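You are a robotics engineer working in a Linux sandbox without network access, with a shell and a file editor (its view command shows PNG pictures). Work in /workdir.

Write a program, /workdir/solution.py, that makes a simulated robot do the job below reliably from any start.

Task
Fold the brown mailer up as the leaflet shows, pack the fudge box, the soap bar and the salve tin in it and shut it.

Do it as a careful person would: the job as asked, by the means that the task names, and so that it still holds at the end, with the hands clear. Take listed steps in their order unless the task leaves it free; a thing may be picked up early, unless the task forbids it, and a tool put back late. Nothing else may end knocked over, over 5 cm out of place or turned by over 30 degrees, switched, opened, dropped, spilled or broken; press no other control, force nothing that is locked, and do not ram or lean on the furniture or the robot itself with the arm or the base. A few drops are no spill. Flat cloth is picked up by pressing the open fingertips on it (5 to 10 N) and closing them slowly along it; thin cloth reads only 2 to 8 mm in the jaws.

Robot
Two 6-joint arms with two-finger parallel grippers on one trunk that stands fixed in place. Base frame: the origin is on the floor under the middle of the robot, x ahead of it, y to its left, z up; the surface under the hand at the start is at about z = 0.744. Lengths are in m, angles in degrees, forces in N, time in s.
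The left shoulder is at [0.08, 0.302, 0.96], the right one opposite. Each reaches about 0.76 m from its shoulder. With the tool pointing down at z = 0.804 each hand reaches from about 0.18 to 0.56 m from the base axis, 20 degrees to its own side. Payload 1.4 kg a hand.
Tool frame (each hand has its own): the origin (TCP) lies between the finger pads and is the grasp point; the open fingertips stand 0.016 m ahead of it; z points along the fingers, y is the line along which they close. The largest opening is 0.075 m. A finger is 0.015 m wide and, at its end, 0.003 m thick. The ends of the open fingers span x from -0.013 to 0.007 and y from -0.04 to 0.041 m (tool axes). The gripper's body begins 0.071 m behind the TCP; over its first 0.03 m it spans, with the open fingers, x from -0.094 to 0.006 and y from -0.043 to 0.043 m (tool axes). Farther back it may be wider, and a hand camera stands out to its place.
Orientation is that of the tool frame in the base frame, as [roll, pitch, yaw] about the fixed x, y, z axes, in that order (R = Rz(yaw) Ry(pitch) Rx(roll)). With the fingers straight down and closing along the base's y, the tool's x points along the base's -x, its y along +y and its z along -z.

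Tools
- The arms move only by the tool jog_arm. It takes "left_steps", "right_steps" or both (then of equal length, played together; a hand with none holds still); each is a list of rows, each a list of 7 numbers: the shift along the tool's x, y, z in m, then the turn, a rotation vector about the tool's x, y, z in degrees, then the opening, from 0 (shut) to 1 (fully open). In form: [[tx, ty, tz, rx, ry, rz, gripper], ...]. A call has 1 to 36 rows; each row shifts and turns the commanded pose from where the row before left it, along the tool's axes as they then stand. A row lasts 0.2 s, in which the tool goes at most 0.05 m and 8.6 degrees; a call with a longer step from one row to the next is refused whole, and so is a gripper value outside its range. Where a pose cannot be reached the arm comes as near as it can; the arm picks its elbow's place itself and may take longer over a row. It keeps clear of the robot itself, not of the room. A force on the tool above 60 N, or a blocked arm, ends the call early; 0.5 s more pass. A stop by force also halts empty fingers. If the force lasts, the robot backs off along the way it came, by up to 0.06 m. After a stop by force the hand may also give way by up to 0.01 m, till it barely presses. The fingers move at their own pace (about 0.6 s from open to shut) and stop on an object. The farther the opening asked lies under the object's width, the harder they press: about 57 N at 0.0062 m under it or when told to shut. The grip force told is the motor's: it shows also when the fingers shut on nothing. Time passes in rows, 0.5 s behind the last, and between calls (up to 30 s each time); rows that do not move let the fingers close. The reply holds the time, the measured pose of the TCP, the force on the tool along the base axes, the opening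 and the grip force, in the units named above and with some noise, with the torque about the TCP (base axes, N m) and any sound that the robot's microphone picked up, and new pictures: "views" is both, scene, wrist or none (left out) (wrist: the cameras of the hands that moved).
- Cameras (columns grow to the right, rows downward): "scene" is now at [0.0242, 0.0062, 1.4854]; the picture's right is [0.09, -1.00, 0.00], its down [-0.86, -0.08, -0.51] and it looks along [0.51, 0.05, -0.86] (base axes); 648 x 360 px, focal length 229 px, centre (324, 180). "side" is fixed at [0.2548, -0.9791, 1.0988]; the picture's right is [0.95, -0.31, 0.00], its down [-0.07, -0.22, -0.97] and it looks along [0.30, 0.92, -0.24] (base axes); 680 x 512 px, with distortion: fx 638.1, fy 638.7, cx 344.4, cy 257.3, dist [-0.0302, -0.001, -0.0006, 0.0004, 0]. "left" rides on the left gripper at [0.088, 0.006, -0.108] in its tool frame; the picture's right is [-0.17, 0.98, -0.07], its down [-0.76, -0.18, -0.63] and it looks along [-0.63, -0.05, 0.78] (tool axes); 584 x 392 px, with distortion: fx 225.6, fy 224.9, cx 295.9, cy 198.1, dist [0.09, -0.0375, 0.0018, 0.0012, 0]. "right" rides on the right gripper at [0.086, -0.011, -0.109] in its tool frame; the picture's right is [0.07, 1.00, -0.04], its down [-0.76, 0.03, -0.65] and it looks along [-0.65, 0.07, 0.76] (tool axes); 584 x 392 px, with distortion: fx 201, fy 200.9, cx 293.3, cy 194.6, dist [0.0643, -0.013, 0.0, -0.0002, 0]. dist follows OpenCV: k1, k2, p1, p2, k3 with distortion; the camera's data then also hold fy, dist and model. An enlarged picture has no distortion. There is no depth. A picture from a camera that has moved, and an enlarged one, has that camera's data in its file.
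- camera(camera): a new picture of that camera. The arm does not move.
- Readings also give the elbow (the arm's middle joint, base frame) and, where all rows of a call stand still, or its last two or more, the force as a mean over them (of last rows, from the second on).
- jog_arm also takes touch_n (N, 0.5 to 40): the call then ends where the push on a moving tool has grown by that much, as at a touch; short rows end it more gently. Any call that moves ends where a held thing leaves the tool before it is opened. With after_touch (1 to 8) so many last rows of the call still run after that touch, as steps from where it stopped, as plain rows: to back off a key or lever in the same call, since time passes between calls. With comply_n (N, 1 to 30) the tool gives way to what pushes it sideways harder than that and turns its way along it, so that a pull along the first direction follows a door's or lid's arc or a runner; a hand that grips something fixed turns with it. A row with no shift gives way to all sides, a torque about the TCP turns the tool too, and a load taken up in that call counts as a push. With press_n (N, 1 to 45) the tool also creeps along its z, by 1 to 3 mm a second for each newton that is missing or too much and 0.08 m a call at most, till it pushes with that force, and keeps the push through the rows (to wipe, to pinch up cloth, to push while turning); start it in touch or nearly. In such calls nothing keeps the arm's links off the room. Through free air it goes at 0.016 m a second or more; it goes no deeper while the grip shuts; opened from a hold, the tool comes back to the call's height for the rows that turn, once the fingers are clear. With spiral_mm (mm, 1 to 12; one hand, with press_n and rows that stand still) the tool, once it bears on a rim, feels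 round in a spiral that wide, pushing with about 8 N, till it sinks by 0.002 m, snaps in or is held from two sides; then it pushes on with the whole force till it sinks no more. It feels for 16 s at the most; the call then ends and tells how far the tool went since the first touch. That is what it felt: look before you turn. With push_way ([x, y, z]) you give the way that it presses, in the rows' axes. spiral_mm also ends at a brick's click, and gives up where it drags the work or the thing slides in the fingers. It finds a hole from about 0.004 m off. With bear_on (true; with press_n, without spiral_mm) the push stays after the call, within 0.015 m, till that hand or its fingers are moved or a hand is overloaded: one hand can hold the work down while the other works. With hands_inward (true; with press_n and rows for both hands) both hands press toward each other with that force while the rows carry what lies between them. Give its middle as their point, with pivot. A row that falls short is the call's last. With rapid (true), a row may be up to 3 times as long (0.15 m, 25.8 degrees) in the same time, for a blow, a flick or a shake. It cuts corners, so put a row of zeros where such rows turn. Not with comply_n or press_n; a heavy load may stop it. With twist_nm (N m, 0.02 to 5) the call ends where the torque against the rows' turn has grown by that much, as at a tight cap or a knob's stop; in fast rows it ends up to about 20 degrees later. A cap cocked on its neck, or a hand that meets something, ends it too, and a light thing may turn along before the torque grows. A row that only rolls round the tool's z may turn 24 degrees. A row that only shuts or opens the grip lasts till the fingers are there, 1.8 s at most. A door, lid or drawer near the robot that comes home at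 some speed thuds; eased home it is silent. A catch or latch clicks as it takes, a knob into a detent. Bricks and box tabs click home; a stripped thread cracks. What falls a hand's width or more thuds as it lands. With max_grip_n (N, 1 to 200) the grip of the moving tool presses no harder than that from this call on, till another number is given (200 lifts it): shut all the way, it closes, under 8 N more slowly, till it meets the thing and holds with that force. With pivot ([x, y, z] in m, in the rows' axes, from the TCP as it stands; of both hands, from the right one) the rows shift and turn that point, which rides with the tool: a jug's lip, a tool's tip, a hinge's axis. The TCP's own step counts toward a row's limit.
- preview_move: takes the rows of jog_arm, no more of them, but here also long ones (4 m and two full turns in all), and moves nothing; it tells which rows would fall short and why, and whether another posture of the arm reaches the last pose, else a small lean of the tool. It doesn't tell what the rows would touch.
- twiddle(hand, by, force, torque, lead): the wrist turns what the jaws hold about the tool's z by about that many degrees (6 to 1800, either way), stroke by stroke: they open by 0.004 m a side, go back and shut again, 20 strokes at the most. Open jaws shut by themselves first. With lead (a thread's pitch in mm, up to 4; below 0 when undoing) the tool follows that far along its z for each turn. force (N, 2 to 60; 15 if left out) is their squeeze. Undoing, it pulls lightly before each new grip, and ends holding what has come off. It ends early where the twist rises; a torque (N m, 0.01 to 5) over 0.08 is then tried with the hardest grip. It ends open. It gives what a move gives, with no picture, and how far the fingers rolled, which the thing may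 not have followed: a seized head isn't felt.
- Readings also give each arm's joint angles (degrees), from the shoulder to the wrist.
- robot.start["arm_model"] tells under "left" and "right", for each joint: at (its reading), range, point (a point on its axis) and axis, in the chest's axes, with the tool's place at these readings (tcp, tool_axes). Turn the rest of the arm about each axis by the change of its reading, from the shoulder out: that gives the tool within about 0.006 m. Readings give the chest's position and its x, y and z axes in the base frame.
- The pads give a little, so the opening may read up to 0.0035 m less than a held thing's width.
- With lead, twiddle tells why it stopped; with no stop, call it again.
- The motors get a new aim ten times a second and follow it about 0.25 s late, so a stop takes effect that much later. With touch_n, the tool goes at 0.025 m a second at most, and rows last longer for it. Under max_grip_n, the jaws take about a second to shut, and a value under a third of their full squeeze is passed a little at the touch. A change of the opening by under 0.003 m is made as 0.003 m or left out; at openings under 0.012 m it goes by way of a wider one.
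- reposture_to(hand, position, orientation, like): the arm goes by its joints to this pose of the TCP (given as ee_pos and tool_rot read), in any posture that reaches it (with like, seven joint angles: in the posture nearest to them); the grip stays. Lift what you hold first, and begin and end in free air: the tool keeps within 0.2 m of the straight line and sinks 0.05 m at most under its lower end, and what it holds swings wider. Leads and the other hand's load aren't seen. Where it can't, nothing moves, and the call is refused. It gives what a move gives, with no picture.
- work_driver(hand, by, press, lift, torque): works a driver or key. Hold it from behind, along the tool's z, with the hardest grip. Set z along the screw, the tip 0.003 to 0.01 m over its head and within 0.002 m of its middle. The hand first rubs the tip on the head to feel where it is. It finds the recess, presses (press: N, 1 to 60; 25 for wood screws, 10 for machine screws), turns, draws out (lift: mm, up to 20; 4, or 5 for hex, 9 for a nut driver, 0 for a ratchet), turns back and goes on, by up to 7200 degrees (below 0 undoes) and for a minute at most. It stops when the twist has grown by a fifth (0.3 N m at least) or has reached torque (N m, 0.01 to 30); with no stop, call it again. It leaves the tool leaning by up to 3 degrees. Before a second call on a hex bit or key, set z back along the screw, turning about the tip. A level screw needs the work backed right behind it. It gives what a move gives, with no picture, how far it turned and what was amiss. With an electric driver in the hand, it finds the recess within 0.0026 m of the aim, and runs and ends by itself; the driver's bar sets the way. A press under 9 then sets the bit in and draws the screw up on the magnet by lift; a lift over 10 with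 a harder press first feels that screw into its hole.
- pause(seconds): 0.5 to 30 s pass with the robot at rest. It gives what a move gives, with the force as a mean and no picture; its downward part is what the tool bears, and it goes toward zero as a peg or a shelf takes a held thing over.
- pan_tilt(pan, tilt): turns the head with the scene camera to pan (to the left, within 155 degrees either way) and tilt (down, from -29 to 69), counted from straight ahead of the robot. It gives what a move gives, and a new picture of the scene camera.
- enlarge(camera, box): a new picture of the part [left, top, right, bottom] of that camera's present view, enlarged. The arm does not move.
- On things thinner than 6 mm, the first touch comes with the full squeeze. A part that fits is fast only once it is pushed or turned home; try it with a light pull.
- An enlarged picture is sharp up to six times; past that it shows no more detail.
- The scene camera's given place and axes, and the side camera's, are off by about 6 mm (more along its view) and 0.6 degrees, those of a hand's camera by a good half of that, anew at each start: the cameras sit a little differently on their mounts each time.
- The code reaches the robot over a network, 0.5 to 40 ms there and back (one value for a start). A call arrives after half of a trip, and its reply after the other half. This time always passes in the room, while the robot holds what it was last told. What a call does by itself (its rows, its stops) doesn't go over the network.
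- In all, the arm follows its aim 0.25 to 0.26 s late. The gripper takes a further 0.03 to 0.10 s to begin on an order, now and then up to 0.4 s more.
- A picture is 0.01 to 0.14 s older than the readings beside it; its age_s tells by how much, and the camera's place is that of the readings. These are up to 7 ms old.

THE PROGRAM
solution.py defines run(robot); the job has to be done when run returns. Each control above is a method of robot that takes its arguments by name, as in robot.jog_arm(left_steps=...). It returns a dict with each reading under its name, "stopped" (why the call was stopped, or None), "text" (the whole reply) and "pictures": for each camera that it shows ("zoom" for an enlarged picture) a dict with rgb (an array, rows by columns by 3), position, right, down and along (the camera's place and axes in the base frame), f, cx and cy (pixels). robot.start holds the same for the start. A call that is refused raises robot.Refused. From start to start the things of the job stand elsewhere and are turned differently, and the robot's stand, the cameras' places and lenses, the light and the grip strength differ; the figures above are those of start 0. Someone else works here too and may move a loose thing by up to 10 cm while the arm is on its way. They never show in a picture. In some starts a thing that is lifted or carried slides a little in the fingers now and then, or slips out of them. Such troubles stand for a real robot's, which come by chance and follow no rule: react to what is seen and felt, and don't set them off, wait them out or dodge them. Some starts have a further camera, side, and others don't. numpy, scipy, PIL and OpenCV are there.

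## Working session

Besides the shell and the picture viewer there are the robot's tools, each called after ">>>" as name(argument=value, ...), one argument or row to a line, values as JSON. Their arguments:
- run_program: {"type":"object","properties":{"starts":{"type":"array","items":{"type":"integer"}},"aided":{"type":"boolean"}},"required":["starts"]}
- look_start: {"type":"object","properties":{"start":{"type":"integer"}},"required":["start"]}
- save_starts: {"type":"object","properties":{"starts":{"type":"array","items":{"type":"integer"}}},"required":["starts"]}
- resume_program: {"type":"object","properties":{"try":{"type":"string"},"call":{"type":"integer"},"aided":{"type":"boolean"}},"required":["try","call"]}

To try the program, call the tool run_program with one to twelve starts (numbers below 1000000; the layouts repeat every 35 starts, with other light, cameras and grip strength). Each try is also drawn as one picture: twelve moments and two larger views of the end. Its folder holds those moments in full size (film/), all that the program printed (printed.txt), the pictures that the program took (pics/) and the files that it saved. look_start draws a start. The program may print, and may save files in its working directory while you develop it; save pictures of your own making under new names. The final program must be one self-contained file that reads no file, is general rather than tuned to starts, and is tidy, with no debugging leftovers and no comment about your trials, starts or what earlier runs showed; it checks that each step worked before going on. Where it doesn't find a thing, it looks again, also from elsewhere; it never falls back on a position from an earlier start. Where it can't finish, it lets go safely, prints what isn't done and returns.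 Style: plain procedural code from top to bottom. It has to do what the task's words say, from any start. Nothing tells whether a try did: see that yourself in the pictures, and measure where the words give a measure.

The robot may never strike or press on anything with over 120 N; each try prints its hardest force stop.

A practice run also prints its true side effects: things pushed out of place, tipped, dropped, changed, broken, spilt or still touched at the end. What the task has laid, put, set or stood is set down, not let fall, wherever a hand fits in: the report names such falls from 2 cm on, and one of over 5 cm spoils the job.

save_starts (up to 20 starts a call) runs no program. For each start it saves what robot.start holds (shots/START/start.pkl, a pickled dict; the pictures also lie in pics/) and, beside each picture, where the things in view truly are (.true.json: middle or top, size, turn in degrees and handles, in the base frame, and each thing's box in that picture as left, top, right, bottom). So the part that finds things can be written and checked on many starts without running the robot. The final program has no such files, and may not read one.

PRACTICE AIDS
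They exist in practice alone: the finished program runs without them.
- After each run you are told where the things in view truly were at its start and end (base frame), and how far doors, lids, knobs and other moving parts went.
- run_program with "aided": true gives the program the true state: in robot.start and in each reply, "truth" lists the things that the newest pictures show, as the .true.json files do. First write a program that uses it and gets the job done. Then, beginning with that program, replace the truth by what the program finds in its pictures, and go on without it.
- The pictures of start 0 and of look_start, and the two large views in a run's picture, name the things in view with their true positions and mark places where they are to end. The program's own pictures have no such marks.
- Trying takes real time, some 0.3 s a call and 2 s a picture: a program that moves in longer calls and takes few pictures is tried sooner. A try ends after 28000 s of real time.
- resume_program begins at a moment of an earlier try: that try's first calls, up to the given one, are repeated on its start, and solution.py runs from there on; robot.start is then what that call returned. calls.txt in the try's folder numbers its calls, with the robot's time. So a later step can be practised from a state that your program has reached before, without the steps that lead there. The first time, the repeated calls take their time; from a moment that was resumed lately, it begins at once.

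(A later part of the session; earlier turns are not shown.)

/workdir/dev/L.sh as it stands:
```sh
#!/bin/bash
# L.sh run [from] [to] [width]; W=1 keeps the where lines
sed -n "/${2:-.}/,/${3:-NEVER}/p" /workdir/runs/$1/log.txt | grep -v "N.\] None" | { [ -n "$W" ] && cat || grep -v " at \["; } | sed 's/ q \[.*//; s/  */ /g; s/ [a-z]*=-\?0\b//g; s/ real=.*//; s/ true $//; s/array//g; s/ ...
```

```bash
cd /workdir && for s in 195 199; do dev/L.sh 162_start$s "SAVED cal" "SAVED clear" 130 | grep -v "soap\|salve"; done; ls runs/162_start195/pics | grep -E "^0(6[2-9]|7|8|9[0-5]).*png" | tr '\n' ' '; ls runs/162_start199/pics | grep -E "^0(6[2-9]|7|8).*png" | tr '\n' ' '; cat src/c_items.py | sed -n 1,145p
```

```text
SAVED cal at call 61 t=74
64 t=75 see fudge box ('fudge box', ([513., 261.]), 97, ([86., 40.]), 4.2)
73 t=81 see fudge box ('fudge box', ([513., 260.]), 97, ([89., 42.]), 3.1)
76 NOTE ['heard: crack'] None
79 t=91 pick fudge box None
87 t=94 see fudge box ('fudge box', ([511., 265.]), 97, ([75., 35.]), 8.1)
90 t=99 see fudge box ('fudge box', ([511., 269.]), 97, ([74., 34.]), 11.8)
95 t=106 pick fudge box ('left', 29.3)
98 t=112 set True [554. 425.]
106 t=115 see fudge box ('fudge box', ([551., 416.]), 97, ([74., 35.]), 7.8)
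SAVED clear at call 107 t=117
SAVED cal at call 61 t=70
64 t=70 see fudge box ('fudge box', ([381., 302.]), -10, ([86., 40.]), 1.0)
73 t=76 see fudge box ('fudge box', ([382., 304.]), -10, ([88., 41.]), 0.4)
76 NOTE ['heard: crack'] None
79 t=86 pick fudge box None
87 t=88 see fudge box None
89 t=91 see fudge box ('fudge box', ([388., 303.]), -11, ([74., 34.]), 7.3)
93 t=96 see fudge box None
93 t=96 pick fudge box None
101 t=98 see fudge box None
103 t=102 see fudge box ('fudge box', ([388., 303.]), -11, ([73., 34.]), 8.6)
107 t=107 see fudge box None
107 t=107 pick fudge box None
115 t=109 see fudge box None
117 t=112 see fudge box ('fudge box', ([389., 303.]), -11, ([73., 34.]), 9.3)
121 t=118 see fudge box None
121 t=118 pick fudge box None
129 t=120 see fudge box None
131 t=123 see fudge box ('fudge box', ([388., 303.]), 169, ([73., 34.]), 8.5)
143 t=142 set True [298. 401.]
SAVED clear at call 147 t=144
062_right.png 064_right.png 067_right.png 069_scene.png 070_zoom.png 071_scene.png 074_scene.png 075_zoom.png 077_scene.png 078_zoom.png 080_scene.png 081_zoom.png 084_left.png 095_scene.png 062_right.png 065_right.png 067_scene.png 068_zoom.png 069_scene.png 072_scene.png 073_zoom.png 075_scene.png 076_zoom.png 078_scene.png 079_zoom.png 082_left.png 

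# ---------------------------------------------------------------- finding the goods

CELL = 0.005
TALL = 0.02
GOODS = {   # usual size; colour as in tints(), and how much it varies; the grip it bears, and how far it gives in it
    'fudge box': {'size': (0.09, 0.042), 'tint': (0.45, 0.0, 0.95), 'spread': (0.22, 0.06, 0.3), 'grip': 3, 'give': 0.003},
    'soap bar': {'size': (0.07, 0.045), 'tint': (0.5, 0.22, 0.55), 'spread': (0.2, 0.09, 0.3), 'grip': 6, 'give': 0.001},
    'salve tin': {'size': (0.052, 0.052), 'tint': (1.6, 0.25, 0.7), 'spread': (0.6, 0.2, 0.35), 'grip': 6, 'give': 0.001},
}


def disc(radius, hole=0):
    far = np.hypot(*np.mgrid[-radius:radius + 1, -radius:radius + 1])
    return ((far <= radius) & (far >= hole)).astype(np.uint8)


def averaged(image, stencil):
    return cv2.filter2D(image.astype(np.float32), -1, stencil / stencil.sum())


def bluish(rgb):
    return (warmth(rgb) < -0.025) & (rgb[..., 2] - rgb[..., 0] > 6)


def tints(rgb, table):
    """Red over blue against the table's, green over both, and lightness against the table's."""
    own, relative = np.log(rgb + 4), np.log((rgb + 4) / (table + 4))
    return np.stack([relative @ (1, 0, -1), own @ (-0.6, 1, -0.4), relative[..., 1]], -1)


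def tint_doubt(name, rgb, table):
    return (((tints(rgb, table) - GOODS[name]['tint']) / GOODS[name]['spread']) ** 2).sum(-1)


def item_corners(name, place, size):
    angles = np.arange(0, 360, 20)
    ring = np.c_[cos(angles), sin(angles)] if name == 'salve tin' else np.array([(1, 1), (-1, 1), (-1, -1), (1, -1)])
    return carry(place, [(*corner, z) for corner in ring * size / 2 for z in (0, -0.8 * TALL)])


def fit_item(name, picture, camera, rough):
    """The pose of an item's top and its size, from its outline against the table, and the doubt about them."""
    camera, angles, middle = inverse(rough) @ camera, np.arange(0, 360, 5), np.zeros(3)
    lens = camera[:3, 3]
    blur = max(0.001, 0.5 * np.linalg.norm(lens) / picture['f'])
    for _ in range(3):
        rays = middle + np.c_[cos(angles), sin(angles), 0 * angles][:, None] * np.arange(0, 0.08, 0.0007)[:, None]
        rgb = colours_at(picture, pixels(picture, camera, rays))
        if not bluish(rgb[:, 75:]).any():
            return {'doubt': np.inf}
        table, colour = np.median(rgb[:, 75:][bluish(rgb[:, 75:])], 0), rgb[:, :20].mean((0, 1))
        limits = np.clip(tints(colour, table) * (0.5, 0, 0.65), (0.15, 9, 0.33), (0.6, 9, 9))
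        bare = averaged((tints(rgb, table) < limits).all(-1) | (rgb[..., 1] < 0.3 * table[1]), np.ones((1, 9))) > 0.5
        rim = rays[np.arange(len(rays)), bare.argmax(1)][bare.any(1) & ~bare[:, 0]]
        if len(rim) < 30:
            return {'doubt': np.inf}
        middle = (np.percentile(rim, 8, 0) + np.percentile(rim, 92, 0)) / 2

    def shape(v):
        return nudge([v[0], v[1], 0, 0, 0, v[2]]), np.array(GOODS[name]['size']) * (1 + np.clip(v[3], -0.3, 0.3))

    def outside(v, points):
        corners = item_corners(name, *shape(v))
        flat = (lens + (corners - lens) * lens[2] / (lens[2] - corners[:, 2:]))[:, :2]
        hull = flat[cv2.convexHull(flat.astype(np.float32), returnPoints=False).ravel()]
        outward = unit((np.roll(hull, -1, 0) - hull) @ [[0, -1], [1, 0]])
        return (points[..., :2] @ outward.T - (hull * outward).sum(1)).max(-1)

    def misses(v):
        return np.r_[outside(v, rim) / blur - 0.4, 20 * v[3]]

    fit = min((least_squares(misses, (*middle[:2], yaw, 0), loss='cauchy', x_scale=(0.01, 0.01, 0.3, 0.1), ftol=1e-3,
                             max_nfev=30) for yaw in (0, 0.8, 1.6, 2.4)), key=lambda fit: fit.cost)
    goes_on = np.abs(np.log((rgb[np.abs(outside(fit.x, rays) - 0.008) < 0.003] + 4) / (colour + 4))).max(1) < 0.22
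    return {'name': name, 'pose': rough @ shape(fit.x)[0], 'size': shape(fit.x)[1],
            'doubt': tint_doubt(name, colour, table) + (len(angles) - (np.abs(fit.fun) < 2).sum()) / 4
            + (fit.x[3] / 0.1) ** 2 + 60 * goes_on.sum() / (len(goes_on) + 1)}


def see_item(name, picture, camera, region, enlarge=False):
    """Try the places in a region that have an item's colour and the table round them; None if it is at none."""
    grid = table_grid(CELL) + TALL * Z
    rgb = colours_at(picture, pixels(picture, camera, grid))
    weight = bluish(rgb)[..., None] + np.full(3, 0.001)
    table = averaged(rgb * weight, disc(20, 10)) / averaged(weight, disc(20, 10))
    bare = bluish(rgb) & (tints(rgb, table) < (0.25, 9, 0.45)).all(-1)
    ringed = averaged(bare, disc(14, 10))
    doubt = tint_doubt(name, averaged(rgb, disc(3)), table) + 40 * averaged(bare, disc(4))
    doubt = np.where(region & (ringed > 0.3), doubt + 30 * np.maximum(0.8 - ringed, 0) ** 2, np.inf)
    best = {'doubt': 13}
    for _ in range(6):
        if doubt.min() > 20 or best['doubt'] < 5:
            break
        spot = grid[np.unravel_index(doubt.argmin(), doubt.shape)]
        doubt[np.linalg.norm(grid - spot, axis=2) < 0.04] = np.inf
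        view = close_up(spot, 0.11) if enlarge else (picture, camera)
        fit = min((fit_item(kind, *view, pose(spot)) for kind in GOODS), key=lambda fit: fit['doubt'])
        if fit['doubt'] < best['doubt'] and fit['name'] == name:
            best = fit
    return best if 'pose' in best else None


def distance_to(point):
    return np.linalg.norm(table_grid(CELL)[..., :2] - point[:2], axis=2)


def look_up(chart, points):
    """The values of a chart of the table at points."""
    cells = np.clip(np.round((np.asarray(points)[..., :2] + (0, 0.9)) / CELL).astype(int), 0, np.array(state[chart].shape) - 1)
    return state[chart][cells[..., 0], cells[..., 1]]


def chart_table():
    """Chart how far inside the table's edge each place lies, and how far from the leaflet and the wall."""
    picture, camera = scene_picture()
    grid = table_grid(CELL)
    rgb = cv2.blur(colours_at(picture, pixels(picture, camera, grid)), (3, 3))
    blank = np.any([within(name, carry(inverse(state['mailer']), grid), 0.012) for name in PANELS], 0)
    usual, wall = np.median(rgb[(distance_to(on(0, 60, 0)) < 0.3) & bluish(rgb)], 0), np.median(rgb[-20:, 100:-100], (0, 1))
    blueness = (warmth(rgb) - warmth(wall)) / (warmth(usual) - warmth(wall)) * (rgb[..., 2] > 0.3 * usual[2])
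    _, parts, sizes, _ = cv2.connectedComponentsWithStats(cv2.morphologyEx(np.uint8(blueness > 0.62), cv2.MORPH_OPEN, disc(4)))
    blue = np.uint8((parts > 0) & (sizes[parts, cv2.CC_STAT_AREA] > 1500))
    top = cv2.fillConvexPoly(0 * blue, cv2.convexHull(cv2.findNonZero(blue)), 1)
    blocked = np.uint8((blueness < np.where(rgb[..., 0] > wall[0], 0.62, 0.33)) & ~blank & (top.cumsum(0) > 16))
    parts = cv2.connectedComponents(cv2.morphologyEx(blocked, cv2.MORPH_OPEN, disc(3)))[1]
    blocked = (parts > 0) & np.isin(parts, parts[-1])
    state.update(inside=CELL * cv2.distanceTransform(top, cv2.DIST_L2, 5),
                 room=CELL * cv2.distanceTransform(np.uint8(~blocked), cv2.DIST_L2, 5))


def find_item(name):
    """Look for an item with the scene camera, and if it isn't seen, with the hands' cameras."""
    region = cv2.dilate(state['inside'], disc(14)) > 0
    park()
    item = see_item(name, *scene_picture(), region, enlarge=True)
    for hand, x, y in [(hand, x, y) for hand in HANDS for x, y in ((0.33, 0.45), (0.33, 0.2), (0.48, 0.3))]:
        if item is None:
            T = tool_at((x, SIDE[hand] * y, state['table'] + 0.2), axes((2.5 * (x - 0.33), 0, -1), x=-X))
            move({hand: swing(hand, T, state['table'] + 0.18)}, speed=0.35, spin=80, wait=0.4)
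            item = see_item(name, *hand_camera(hand), region & (state['room'] > 0))
            park()
    require(item is not None, f'the {name} cannot be found')
    state['goods'][name] = item
```

```bash
cd /workdir && sed -n 83,94p runs/162_start195/calls.txt | tr '\n' ';'; echo;  sed -n 81,92p runs/162_start199/calls.txt | tr '\n' ';'; echo; grep -l crack runs/*/log.txt runs/*/printed.txt; grep -h "pick fudge box (" runs/1[4-6]*/log.txt | wc -l; cat > solution.py <<'E'
def run(robot):
    r=robot.start; print(r['t'],r['left_opening'],r['left_ee_pos'])
    for i in range(4):
        r=robot.jog_arm(left_steps=[[0]*7]*4,max_grip_n=3)
        print(r['t'],r['left_opening'],r['left_grasp_force'],r['left_ee_pos'],r['left_force'],[l for l in r['text'].split('\n') if 'heard' in l])
E
```

```text
83 94.2 s enlarge;84 94.4 s enlarge;85 94.6 s enlarge;86 94.7 s enlarge;87 94.9 s enlarge;88 95.2 s preview_move;89 98.7 s jog_arm;90 98.7 s camera;91 100.5 s jog_arm;92 102.1 s jog_arm;93 104.0 s jog_arm;94 105.3 s jog_arm;
81 87.6 s camera;82 87.7 s enlarge;83 87.8 s enlarge;84 88.0 s enlarge;85 88.1 s enlarge;86 88.2 s enlarge;87 88.4 s enlarge;88 90.7 s jog_arm;89 90.7 s camera;90 93.0 s jog_arm;91 93.1 s preview_move;92 96.1 s jog_arm;
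runs/123_start89/log.txt
runs/162_start195/log.txt
runs/162_start199/log.txt
runs/126_start89/printed.txt
70
```

>>> resume_program(
  try="162_start195",
  call=85,
)

```text
start 195: the program ran to its end; ended at 104 s after 4 calls; force stops 0; side effects: fudge broken; picture: runs/163_start195/film.png
truly, at the start (base frame, m): brown mailer middle [0.483, 0.014, 0.74], turned -59.0 degrees; fudge box middle [0.517, 0.261, 0.749], turned 97.0 degrees; brown mailer inside top [0.486, 0.016, 0.742], turned -59.0 degrees; soap bar middle [0.696, 0.271, 0.749], turned 2.0 degrees; salve tin middle [0.539, -0.289, 0.748], turned 110.0 degrees; brown mailer front wall middle [0.405, -0.033, 0.74], turned to 0.0 degrees (shut 90.0, open 0.0); brown mailer left front ear middle [0.343, 0.071, 0.74], turned to -0.0 degrees (shut 90.0, open 0.0); brown mailer right front ear middle [0.468, -0.136, 0.74], turned to -0.0 degrees (shut 90.0, open 0.0); brown mailer left outer wall middle [0.415, 0.126, 0.74], turned to -0.0 degrees (shut 90.0, open 0.0); brown mailer left wall top middle [0.396, 0.157, 0.74], turned to 0.0 degrees (shut 90.0, open 0.0); brown mailer right outer wall middle [0.551, -0.098, 0.74], turned to -0.0 degrees (shut 90.0, open 0.0); brown mailer left inner wall middle [0.378, 0.187, 0.74], turned to 0.0 degrees (shut 90.0, open 0.0); brown mailer right wall top middle [0.569, -0.129, 0.74], turned to 0.0 degrees (shut 90.0, open 0.0); brown mailer back wall middle [0.561, 0.062, 0.74], turned to -0.0 degrees (shut 90.0, open 0.0); brown mailer right inner wall middle [0.587, -0.159, 0.74], turned to 0.0 degrees (shut 90.0, open 0.0); brown mailer left back ear middle [0.497, 0.164, 0.74], turned to 0.0 degrees (shut 90.0, open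 0.0)
truly, at the end (base frame, m): brown mailer middle [0.483, 0.014, 0.74], turned -59.0 degrees; fudge box middle [0.516, 0.261, 0.749], turned 97.0 degrees; brown mailer inside top [0.486, 0.016, 0.742], turned -59.0 degrees; soap bar middle [0.696, 0.271, 0.749], turned 2.0 degrees; salve tin middle [0.539, -0.289, 0.748], turned 110.0 degrees
truly, parts that move: brown mailer front wall turns from 90 (shut) to 0 (open) degrees: 0 at the start, 0 to 0 on the way, 0 at the end; brown mailer left front ear turns from 90 (shut) to 0 (open) degrees: -0 at the start, -0 to -0 on the way, -0 at the end; brown mailer right front ear turns from 90 (shut) to 0 (open) degrees: -0 at the start, -0 to -0 on the way, -0 at the end; brown mailer left outer wall turns from 90 (shut) to 0 (open) degrees: -0 at the start, -0 to -0 on the way, -0 at the end; brown mailer left wall top turns from 90 (shut) to 0 (open) degrees: 0 at the start, 0 to 0 on the way, 0 at the end; brown mailer right outer wall turns from 90 (shut) to 0 (open) degrees: -0 at the start, -0 to -0 on the way, -0 at the end; brown mailer left inner wall turns from 90 (shut) to 0 (open) degrees: 0 at the start, 0 to 0 on the way, 0 at the end; brown mailer right wall top turns from 90 (shut) to 0 (open) degrees: 0 at the start, 0 to 0 on the way, 0 at the end
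94.6 0.075 [0.1929, 0.5885, 1.039]
100.3 0.0 0.1 [0.1918, 0.5866, 1.0396] [0.4, 0.3, 0.7] []
101.7 0.0 0.2 [0.1918, 0.5866, 1.0396] [-0.5, -0.3, -1.2] []
103.0 0.0 0.0 [0.1918, 0.5866, 1.0396] [-0.8, -0.3, -0.1] []
104.3 0.0 0.1 [0.1918, 0.5866, 1.0396] [-0.9, -0.8, -0.5] []
```

```bash
cd /workdir && sed -n 71,80p runs/162_start195/calls.txt | tr '\n' ';'; echo;  sed -n 71,80p runs/162_start199/calls.txt | tr '\n' ';'; echo; cat > dev/pk.py <<'E'
import glob,re
for d in sorted(glob.glob('/workdir/runs/155_*')+glob.glob('/workdir/runs/162_*')):
    C=[l.split() for l in open(d+'/calls.txt')]; out=[]
    for l in open(d+'/log.txt'):
        m=re.search(r'(\d+) t=(\d+) pick fudge box (.*)',l)
        if m:
            n=int(m.group(1))-1
            while C[n][3]!='jog_arm': n-=1
            while C[n][3]!='camera': n-=1
            out.append(' '.join(f'{float(C[n+i+1][1])-float(C[n+i][1]):.1f}' for i in range(5))+' '+m.group(3))
    print(d[-3:],out)
E
python3 dev/pk.py
```

```text
71 77.0 s preview_move;72 80.6 s jog_arm;73 80.6 s camera;74 82.1 s jog_arm;75 83.8 s jog_arm;76 85.7 s jog_arm;77 87.6 s jog_arm;78 88.9 s jog_arm;79 91.0 s jog_arm;80 94.0 s jog_arm;
71 72.7 s preview_move;72 75.7 s jog_arm;73 75.7 s camera;74 77.2 s jog_arm;75 78.5 s jog_arm;76 80.5 s jog_arm;77 82.4 s jog_arm;78 83.7 s jog_arm;79 85.8 s jog_arm;80 87.6 s jog_arm;
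130 ["1.5 1.3 1.3 1.4 1.1 ('left', 40.3)", "1.5 1.8 1.3 1.2 1.7 ('left', 40.5)"]
131 ["1.5 1.7 1.4 1.1 1.4 ('left', 39.2)"]
133 ["1.5 1.3 1.3 1.3 1.1 ('left', 39.0)"]
134 []
135 ["1.5 1.3 1.3 1.4 1.1 ('right', 38.9)", "1.5 1.6 1.3 1.2 1.8 ('right', 39.4)"]
136 ["1.4 1.4 1.3 1.4 1.1 ('left', 39.5)", "1.5 1.4 1.3 1.4 1.1 ('left', 39.5)"]
137 ["1.5 1.6 1.4 1.1 0.7 ('right', 45.0)", "1.5 1.3 1.3 1.3 1.2 ('right', 44.7)"]
138 ["1.5 1.4 1.8 1.4 1.1 ('left', 39.6)", "1.5 1.4 1.3 1.3 1.2 ('left', 39.6)"]
139 ["1.5 1.4 1.3 1.4 1.1 ('left', 42.2)", "1.5 1.3 1.3 1.4 1.1 ('left', 42.2)"]
140 ["1.5 1.3 1.9 1.3 1.1 ('left', 41.5)"]
141 ["1.6 1.3 1.3 1.4 1.1 ('left', 41.3)"]
142 ["1.5 1.5 1.9 1.3 1.1 ('left', 43.3)"]
190 ["1.4 1.4 1.3 1.4 1.1 ('left', 40.8)"]
191 ["1.4 1.9 1.3 1.2 1.7 ('left', 40.3)"]
192 ["1.5 1.4 1.3 1.3 1.2 ('right', 38.1)"]
193 ["1.5 1.4 1.9 1.3 1.2 ('left', 41.8)"]
194 ["1.5 1.3 1.3 1.4 1.1 ('left', 39.0)", "1.5 1.3 1.8 1.3 1.2 ('left', 38.6)"]
195 ['1.5 1.7 1.9 1.9 1.3 None', "1.8 1.6 1.9 1.3 1.2 ('left', 29.3)", "1.6 2.0 1.4 1.1 1.6 ('left', 28.6)"]
196 ["1.5 1.4 1.3 1.2 1.6 ('left', 44.1)", "1.5 1.4 1.3 1.3 1.2 ('left', 37.8)"]
197 ["1.4 3.0 1.3 1.1 2.6 ('left', 43.4)"]
198 ["1.4 1.4 1.3 1.3 1.1 ('left', 39.2)", "1.5 1.3 1.3 1.3 1.1 ('left', 39.2)"]
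199 ['1.5 1.3 2.0 1.9 1.3 None', '2.3 0.1 3.0 0.0 2.4 None', '2.3 0.1 3.0 0.0 2.4 None', '2.4 0.1 2.9 0.0 2.5 None', "1.9 1.8 1.3 1.6 1.4 ('left', 26.2)"]
200 ["1.5 1.3 1.4 1.3 1.1 ('left', 40.8)", "1.4 1.3 1.4 1.3 1.1 ('left', 40.9)"]
202 ["1.4 1.3 1.4 1.3 1.1 ('left', 41.2)", "1.6 1.4 1.9 1.3 1.1 ('left', 41.4)"]
```

>>> resume_program(
  try="162_start195",
  call=74,
)

```text
start 195: the program ran to its end; ended at 90 s after 4 calls; force stops 0; side effects: fudge broken; fudge is still touched; picture: runs/164_start195/film.png
truly, at the start (base frame, m): brown mailer middle [0.483, 0.014, 0.74], turned -59.0 degrees; fudge box middle [0.517, 0.261, 0.749], turned 97.0 degrees; brown mailer inside top [0.486, 0.016, 0.742], turned -59.0 degrees; soap bar middle [0.696, 0.271, 0.749], turned 2.0 degrees; salve tin middle [0.539, -0.289, 0.748], turned 110.0 degrees; brown mailer front wall middle [0.405, -0.033, 0.74], turned to 0.0 degrees (shut 90.0, open 0.0); brown mailer left front ear middle [0.343, 0.071, 0.74], turned to -0.0 degrees (shut 90.0, open 0.0); brown mailer right front ear middle [0.468, -0.136, 0.74], turned to -0.0 degrees (shut 90.0, open 0.0); brown mailer left outer wall middle [0.415, 0.126, 0.74], turned to -0.0 degrees (shut 90.0, open 0.0); brown mailer left wall top middle [0.396, 0.157, 0.74], turned to 0.0 degrees (shut 90.0, open 0.0); brown mailer right outer wall middle [0.551, -0.098, 0.74], turned to -0.0 degrees (shut 90.0, open 0.0); brown mailer left inner wall middle [0.378, 0.187, 0.74], turned to 0.0 degrees (shut 90.0, open 0.0); brown mailer right wall top middle [0.569, -0.129, 0.74], turned to 0.0 degrees (shut 90.0, open 0.0); brown mailer back wall middle [0.561, 0.062, 0.74], turned to -0.0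 degrees (shut 90.0, open 0.0); brown mailer right inner wall middle [0.587, -0.159, 0.74], turned to 0.0 degrees (shut 90.0, open 0.0); brown mailer left back ear middle [0.497, 0.164, 0.74], turned to 0.0 degrees (shut 90.0, open 0.0)
truly, at the end (base frame, m): brown mailer middle [0.483, 0.014, 0.74], turned -59.0 degrees; fudge box middle [0.514, 0.262, 0.749], turned 97.0 degrees; brown mailer inside top [0.486, 0.016, 0.742], turned -59.0 degrees; soap bar middle [0.696, 0.271, 0.749], turned 2.0 degrees; salve tin middle [0.539, -0.289, 0.748], turned 110.0 degrees; brown mailer left lid wing middle [0.581, 0.203, 0.74], turned to 0.0 degrees (shut 90.0, open 0.0); brown mailer left back ear middle [0.497, 0.164, 0.74], turned to 0.0 degrees (shut 90.0, open 0.0); brown mailer left inner wall middle [0.378, 0.187, 0.74], turned to 0.0 degrees (shut 90.0, open 0.0); brown mailer left wall top middle [0.396, 0.157, 0.74], turned to 0.0 degrees (shut 90.0, open 0.0); brown mailer left outer wall middle [0.415, 0.126, 0.74], turned to -0.0 degrees (shut 90.0, open 0.0); brown mailer lid middle [0.638, 0.108, 0.74], turned to -0.0 degrees (shut 90.0, open 0.0); brown mailer back wall middle [0.561, 0.062, 0.74], turned to -0.0 degrees (shut 90.0, open 0.0); brown mailer tuck flap middle [0.712, 0.153, 0.74], turned to -0.0 degrees (shut 90.0, open 0.0); brown mailer left front ear middle [0.343, 0.071, 0.74], turned to -0.0 degrees (shut 90.0, open 0.0); brown mailer right lid wing middle [0.696, 0.013, 0.74], turned to 0.0 degrees (shut 90.0, open 0.0); brown mailer front wall middle [0.405, -0.033, 0.74], turned to 0.0 degrees (shut 90.0, open 0.0)
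truly, parts that move: brown mailer front wall turns from 90 (shut) to 0 (open) degrees: 0 at the start, 0 to 0 on the way, 0 at the end; brown mailer left front ear turns from 90 (shut) to 0 (open) degrees: -0 at the start, -0 to -0 on the way, -0 at the end; brown mailer right front ear turns from 90 (shut) to 0 (open) degrees: -0 at the start, -0 to -0 on the way, -0 at the end; brown mailer left outer wall turns from 90 (shut) to 0 (open) degrees: -0 at the start, -0 to -0 on the way, -0 at the end; brown mailer left wall top turns from 90 (shut) to 0 (open) degrees: 0 at the start, 0 to 0 on the way, 0 at the end; brown mailer right outer wall turns from 90 (shut) to 0 (open) degrees: -0 at the start, -0 to -0 on the way, -0 at the end; brown mailer left inner wall turns from 90 (shut) to 0 (open) degrees: 0 at the start, 0 to 0 on the way, 0 at the end; brown mailer right wall top turns from 90 (shut) to 0 (open) degrees: 0 at the start, 0 to 0 on the way, 0 at the end
82.1 0.064 [0.5155, 0.2624, 0.7613]
85.9 0.0312 18.4 [0.5148, 0.2632, 0.7601] [-2.2, 0.3, 2.1] ['heard: crack']
87.8 0.0302 5.4 [0.5148, 0.2633, 0.7603] [-0.2, 0.0, -0.4] []
89.1 0.0302 5.7 [0.5148, 0.2633, 0.7603] [0.5, -0.3, 0.5] []
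90.4 0.0302 5.6 [0.5148, 0.2633, 0.7603] [-1.1, -0.4, 0.8] []
```

>>> resume_program(
  try="162_start199",
  call=74,
)

```text
start 199: the program ran to its end; ended at 85 s after 4 calls; force stops 0; side effects: fudge broken; fudge is still touched; picture: runs/165_start199/film.png
truly, at the start (base frame, m): brown mailer middle [0.372, 0.004, 0.732], turned -42.0 degrees; fudge box middle [0.382, 0.309, 0.741], turned 169.0 degrees; brown mailer inside top [0.375, 0.007, 0.734], turned -42.0 degrees; soap bar middle [0.286, 0.228, 0.741], turned 62.0 degrees; salve tin middle [0.25, -0.271, 0.74], turned -87.0 degrees; brown mailer front wall middle [0.312, -0.064, 0.732], turned to 0.0 degrees (shut 90.0, open 0.0); brown mailer right front ear middle [0.403, -0.144, 0.732], turned to -0.0 degrees (shut 90.0, open 0.0); brown mailer left front ear middle [0.222, 0.017, 0.732], turned to -0.0 degrees (shut 90.0, open 0.0); brown mailer right outer wall middle [0.47, -0.083, 0.732], turned to -0.0 degrees (shut 90.0, open 0.0); brown mailer left back ear middle [0.341, 0.152, 0.732], turned to 0.0 degrees (shut 90.0, open 0.0); brown mailer right wall top middle [0.497, -0.107, 0.732], turned to 0.0 degrees (shut 90.0, open 0.0); brown mailer left outer wall middle [0.274, 0.091, 0.732], turned to -0.0 degrees (shut 90.0, open 0.0); brown mailer left wall top middle [0.247, 0.115, 0.732], turned to 0.0 degrees (shut 90.0, open 0.0); brown mailer left inner wall middle [0.221, 0.138, 0.732], turned to 0.0 degrees (shut 90.0, open 0.0); brown mailer right inner wall middle [0.523, -0.13, 0.732], turned to 0.0 degrees (shut 90.0, open 0.0); brown mailer back wall middle [0.433, 0.073, 0.732], turned to -0.0 degrees (shut 90.0, open 0.0)
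truly, at the end (base frame, m): brown mailer middle [0.372, 0.004, 0.732], turned -42.0 degrees; fudge box middle [0.382, 0.308, 0.741], turned 169.0 degrees; brown mailer inside top [0.375, 0.007, 0.734], turned -42.0 degrees; soap bar middle [0.286, 0.228, 0.741], turned 62.0 degrees; salve tin middle [0.25, -0.271, 0.74], turned -87.0 degrees; brown mailer left lid wing middle [0.41, 0.214, 0.732], turned to 0.0 degrees (shut 90.0, open 0.0); brown mailer left back ear middle [0.341, 0.152, 0.732], turned to 0.0 degrees (shut 90.0, open 0.0); brown mailer tuck flap middle [0.55, 0.204, 0.732], turned to -0.0 degrees (shut 90.0, open 0.0); brown mailer lid middle [0.493, 0.14, 0.732], turned to -0.0 degrees (shut 90.0, open 0.0); brown mailer left inner wall middle [0.221, 0.138, 0.732], turned to 0.0 degrees (shut 90.0, open 0.0); brown mailer left wall top middle [0.247, 0.115, 0.732], turned to 0.0 degrees (shut 90.0, open 0.0); brown mailer left outer wall middle [0.274, 0.091, 0.732], turned to -0.0 degrees (shut 90.0, open 0.0); brown mailer back wall middle [0.433, 0.073, 0.732], turned to -0.0 degrees (shut 90.0, open 0.0); brown mailer right lid wing middle [0.576, 0.066, 0.732], turned to 0.0 degrees (shut 90.0, open 0.0); brown mailer left front ear middle [0.222, 0.017, 0.732], turned to -0.0 degrees (shut 90.0, open 0.0); brown mailer right back ear middle [0.523, -0.009, 0.732], turned to 0.0 degrees (shut 90.0, open 0.0)
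truly, parts that move: brown mailer front wall turns from 90 (shut) to 0 (open) degrees: 0 at the start, 0 to 0 on the way, 0 at the end; brown mailer right front ear turns from 90 (shut) to 0 (open) degrees: -0 at the start, -0 to -0 on the way, -0 at the end; brown mailer left front ear turns from 90 (shut) to 0 (open) degrees: -0 at the start, -0 to -0 on the way, -0 at the end; brown mailer right outer wall turns from 90 (shut) to 0 (open) degrees: -0 at the start, -0 to -0 on the way, -0 at the end; brown mailer left back ear turns from 90 (shut) to 0 (open) degrees: 0 at the start, 0 to 0 on the way, 0 at the end; brown mailer right wall top turns from 90 (shut) to 0 (open) degrees: 0 at the start, 0 to 0 on the way, 0 at the end; brown mailer left outer wall turns from 90 (shut) to 0 (open) degrees: -0 at the start, -0 to -0 on the way, -0 at the end; brown mailer left wall top turns from 90 (shut) to 0 (open) degrees: 0 at the start, 0 to 0 on the way, 0 at the end
77.2 0.063 [0.3761, 0.3094, 0.7507]
80.6 0.0319 0.0 [0.3742, 0.3102, 0.7489] [-0.1, 0.2, 0.2] ['heard: crack']
82.4 0.0258 0.8 [0.3742, 0.3106, 0.7492] [-1.3, 0.2, 0.3] []
83.8 0.0262 6.4 [0.3741, 0.3103, 0.749] [0.2, -0.2, 0.1] []
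85.1 0.0262 6.5 [0.3741, 0.3103, 0.749] [0.1, -0.3, 0.0] []
```

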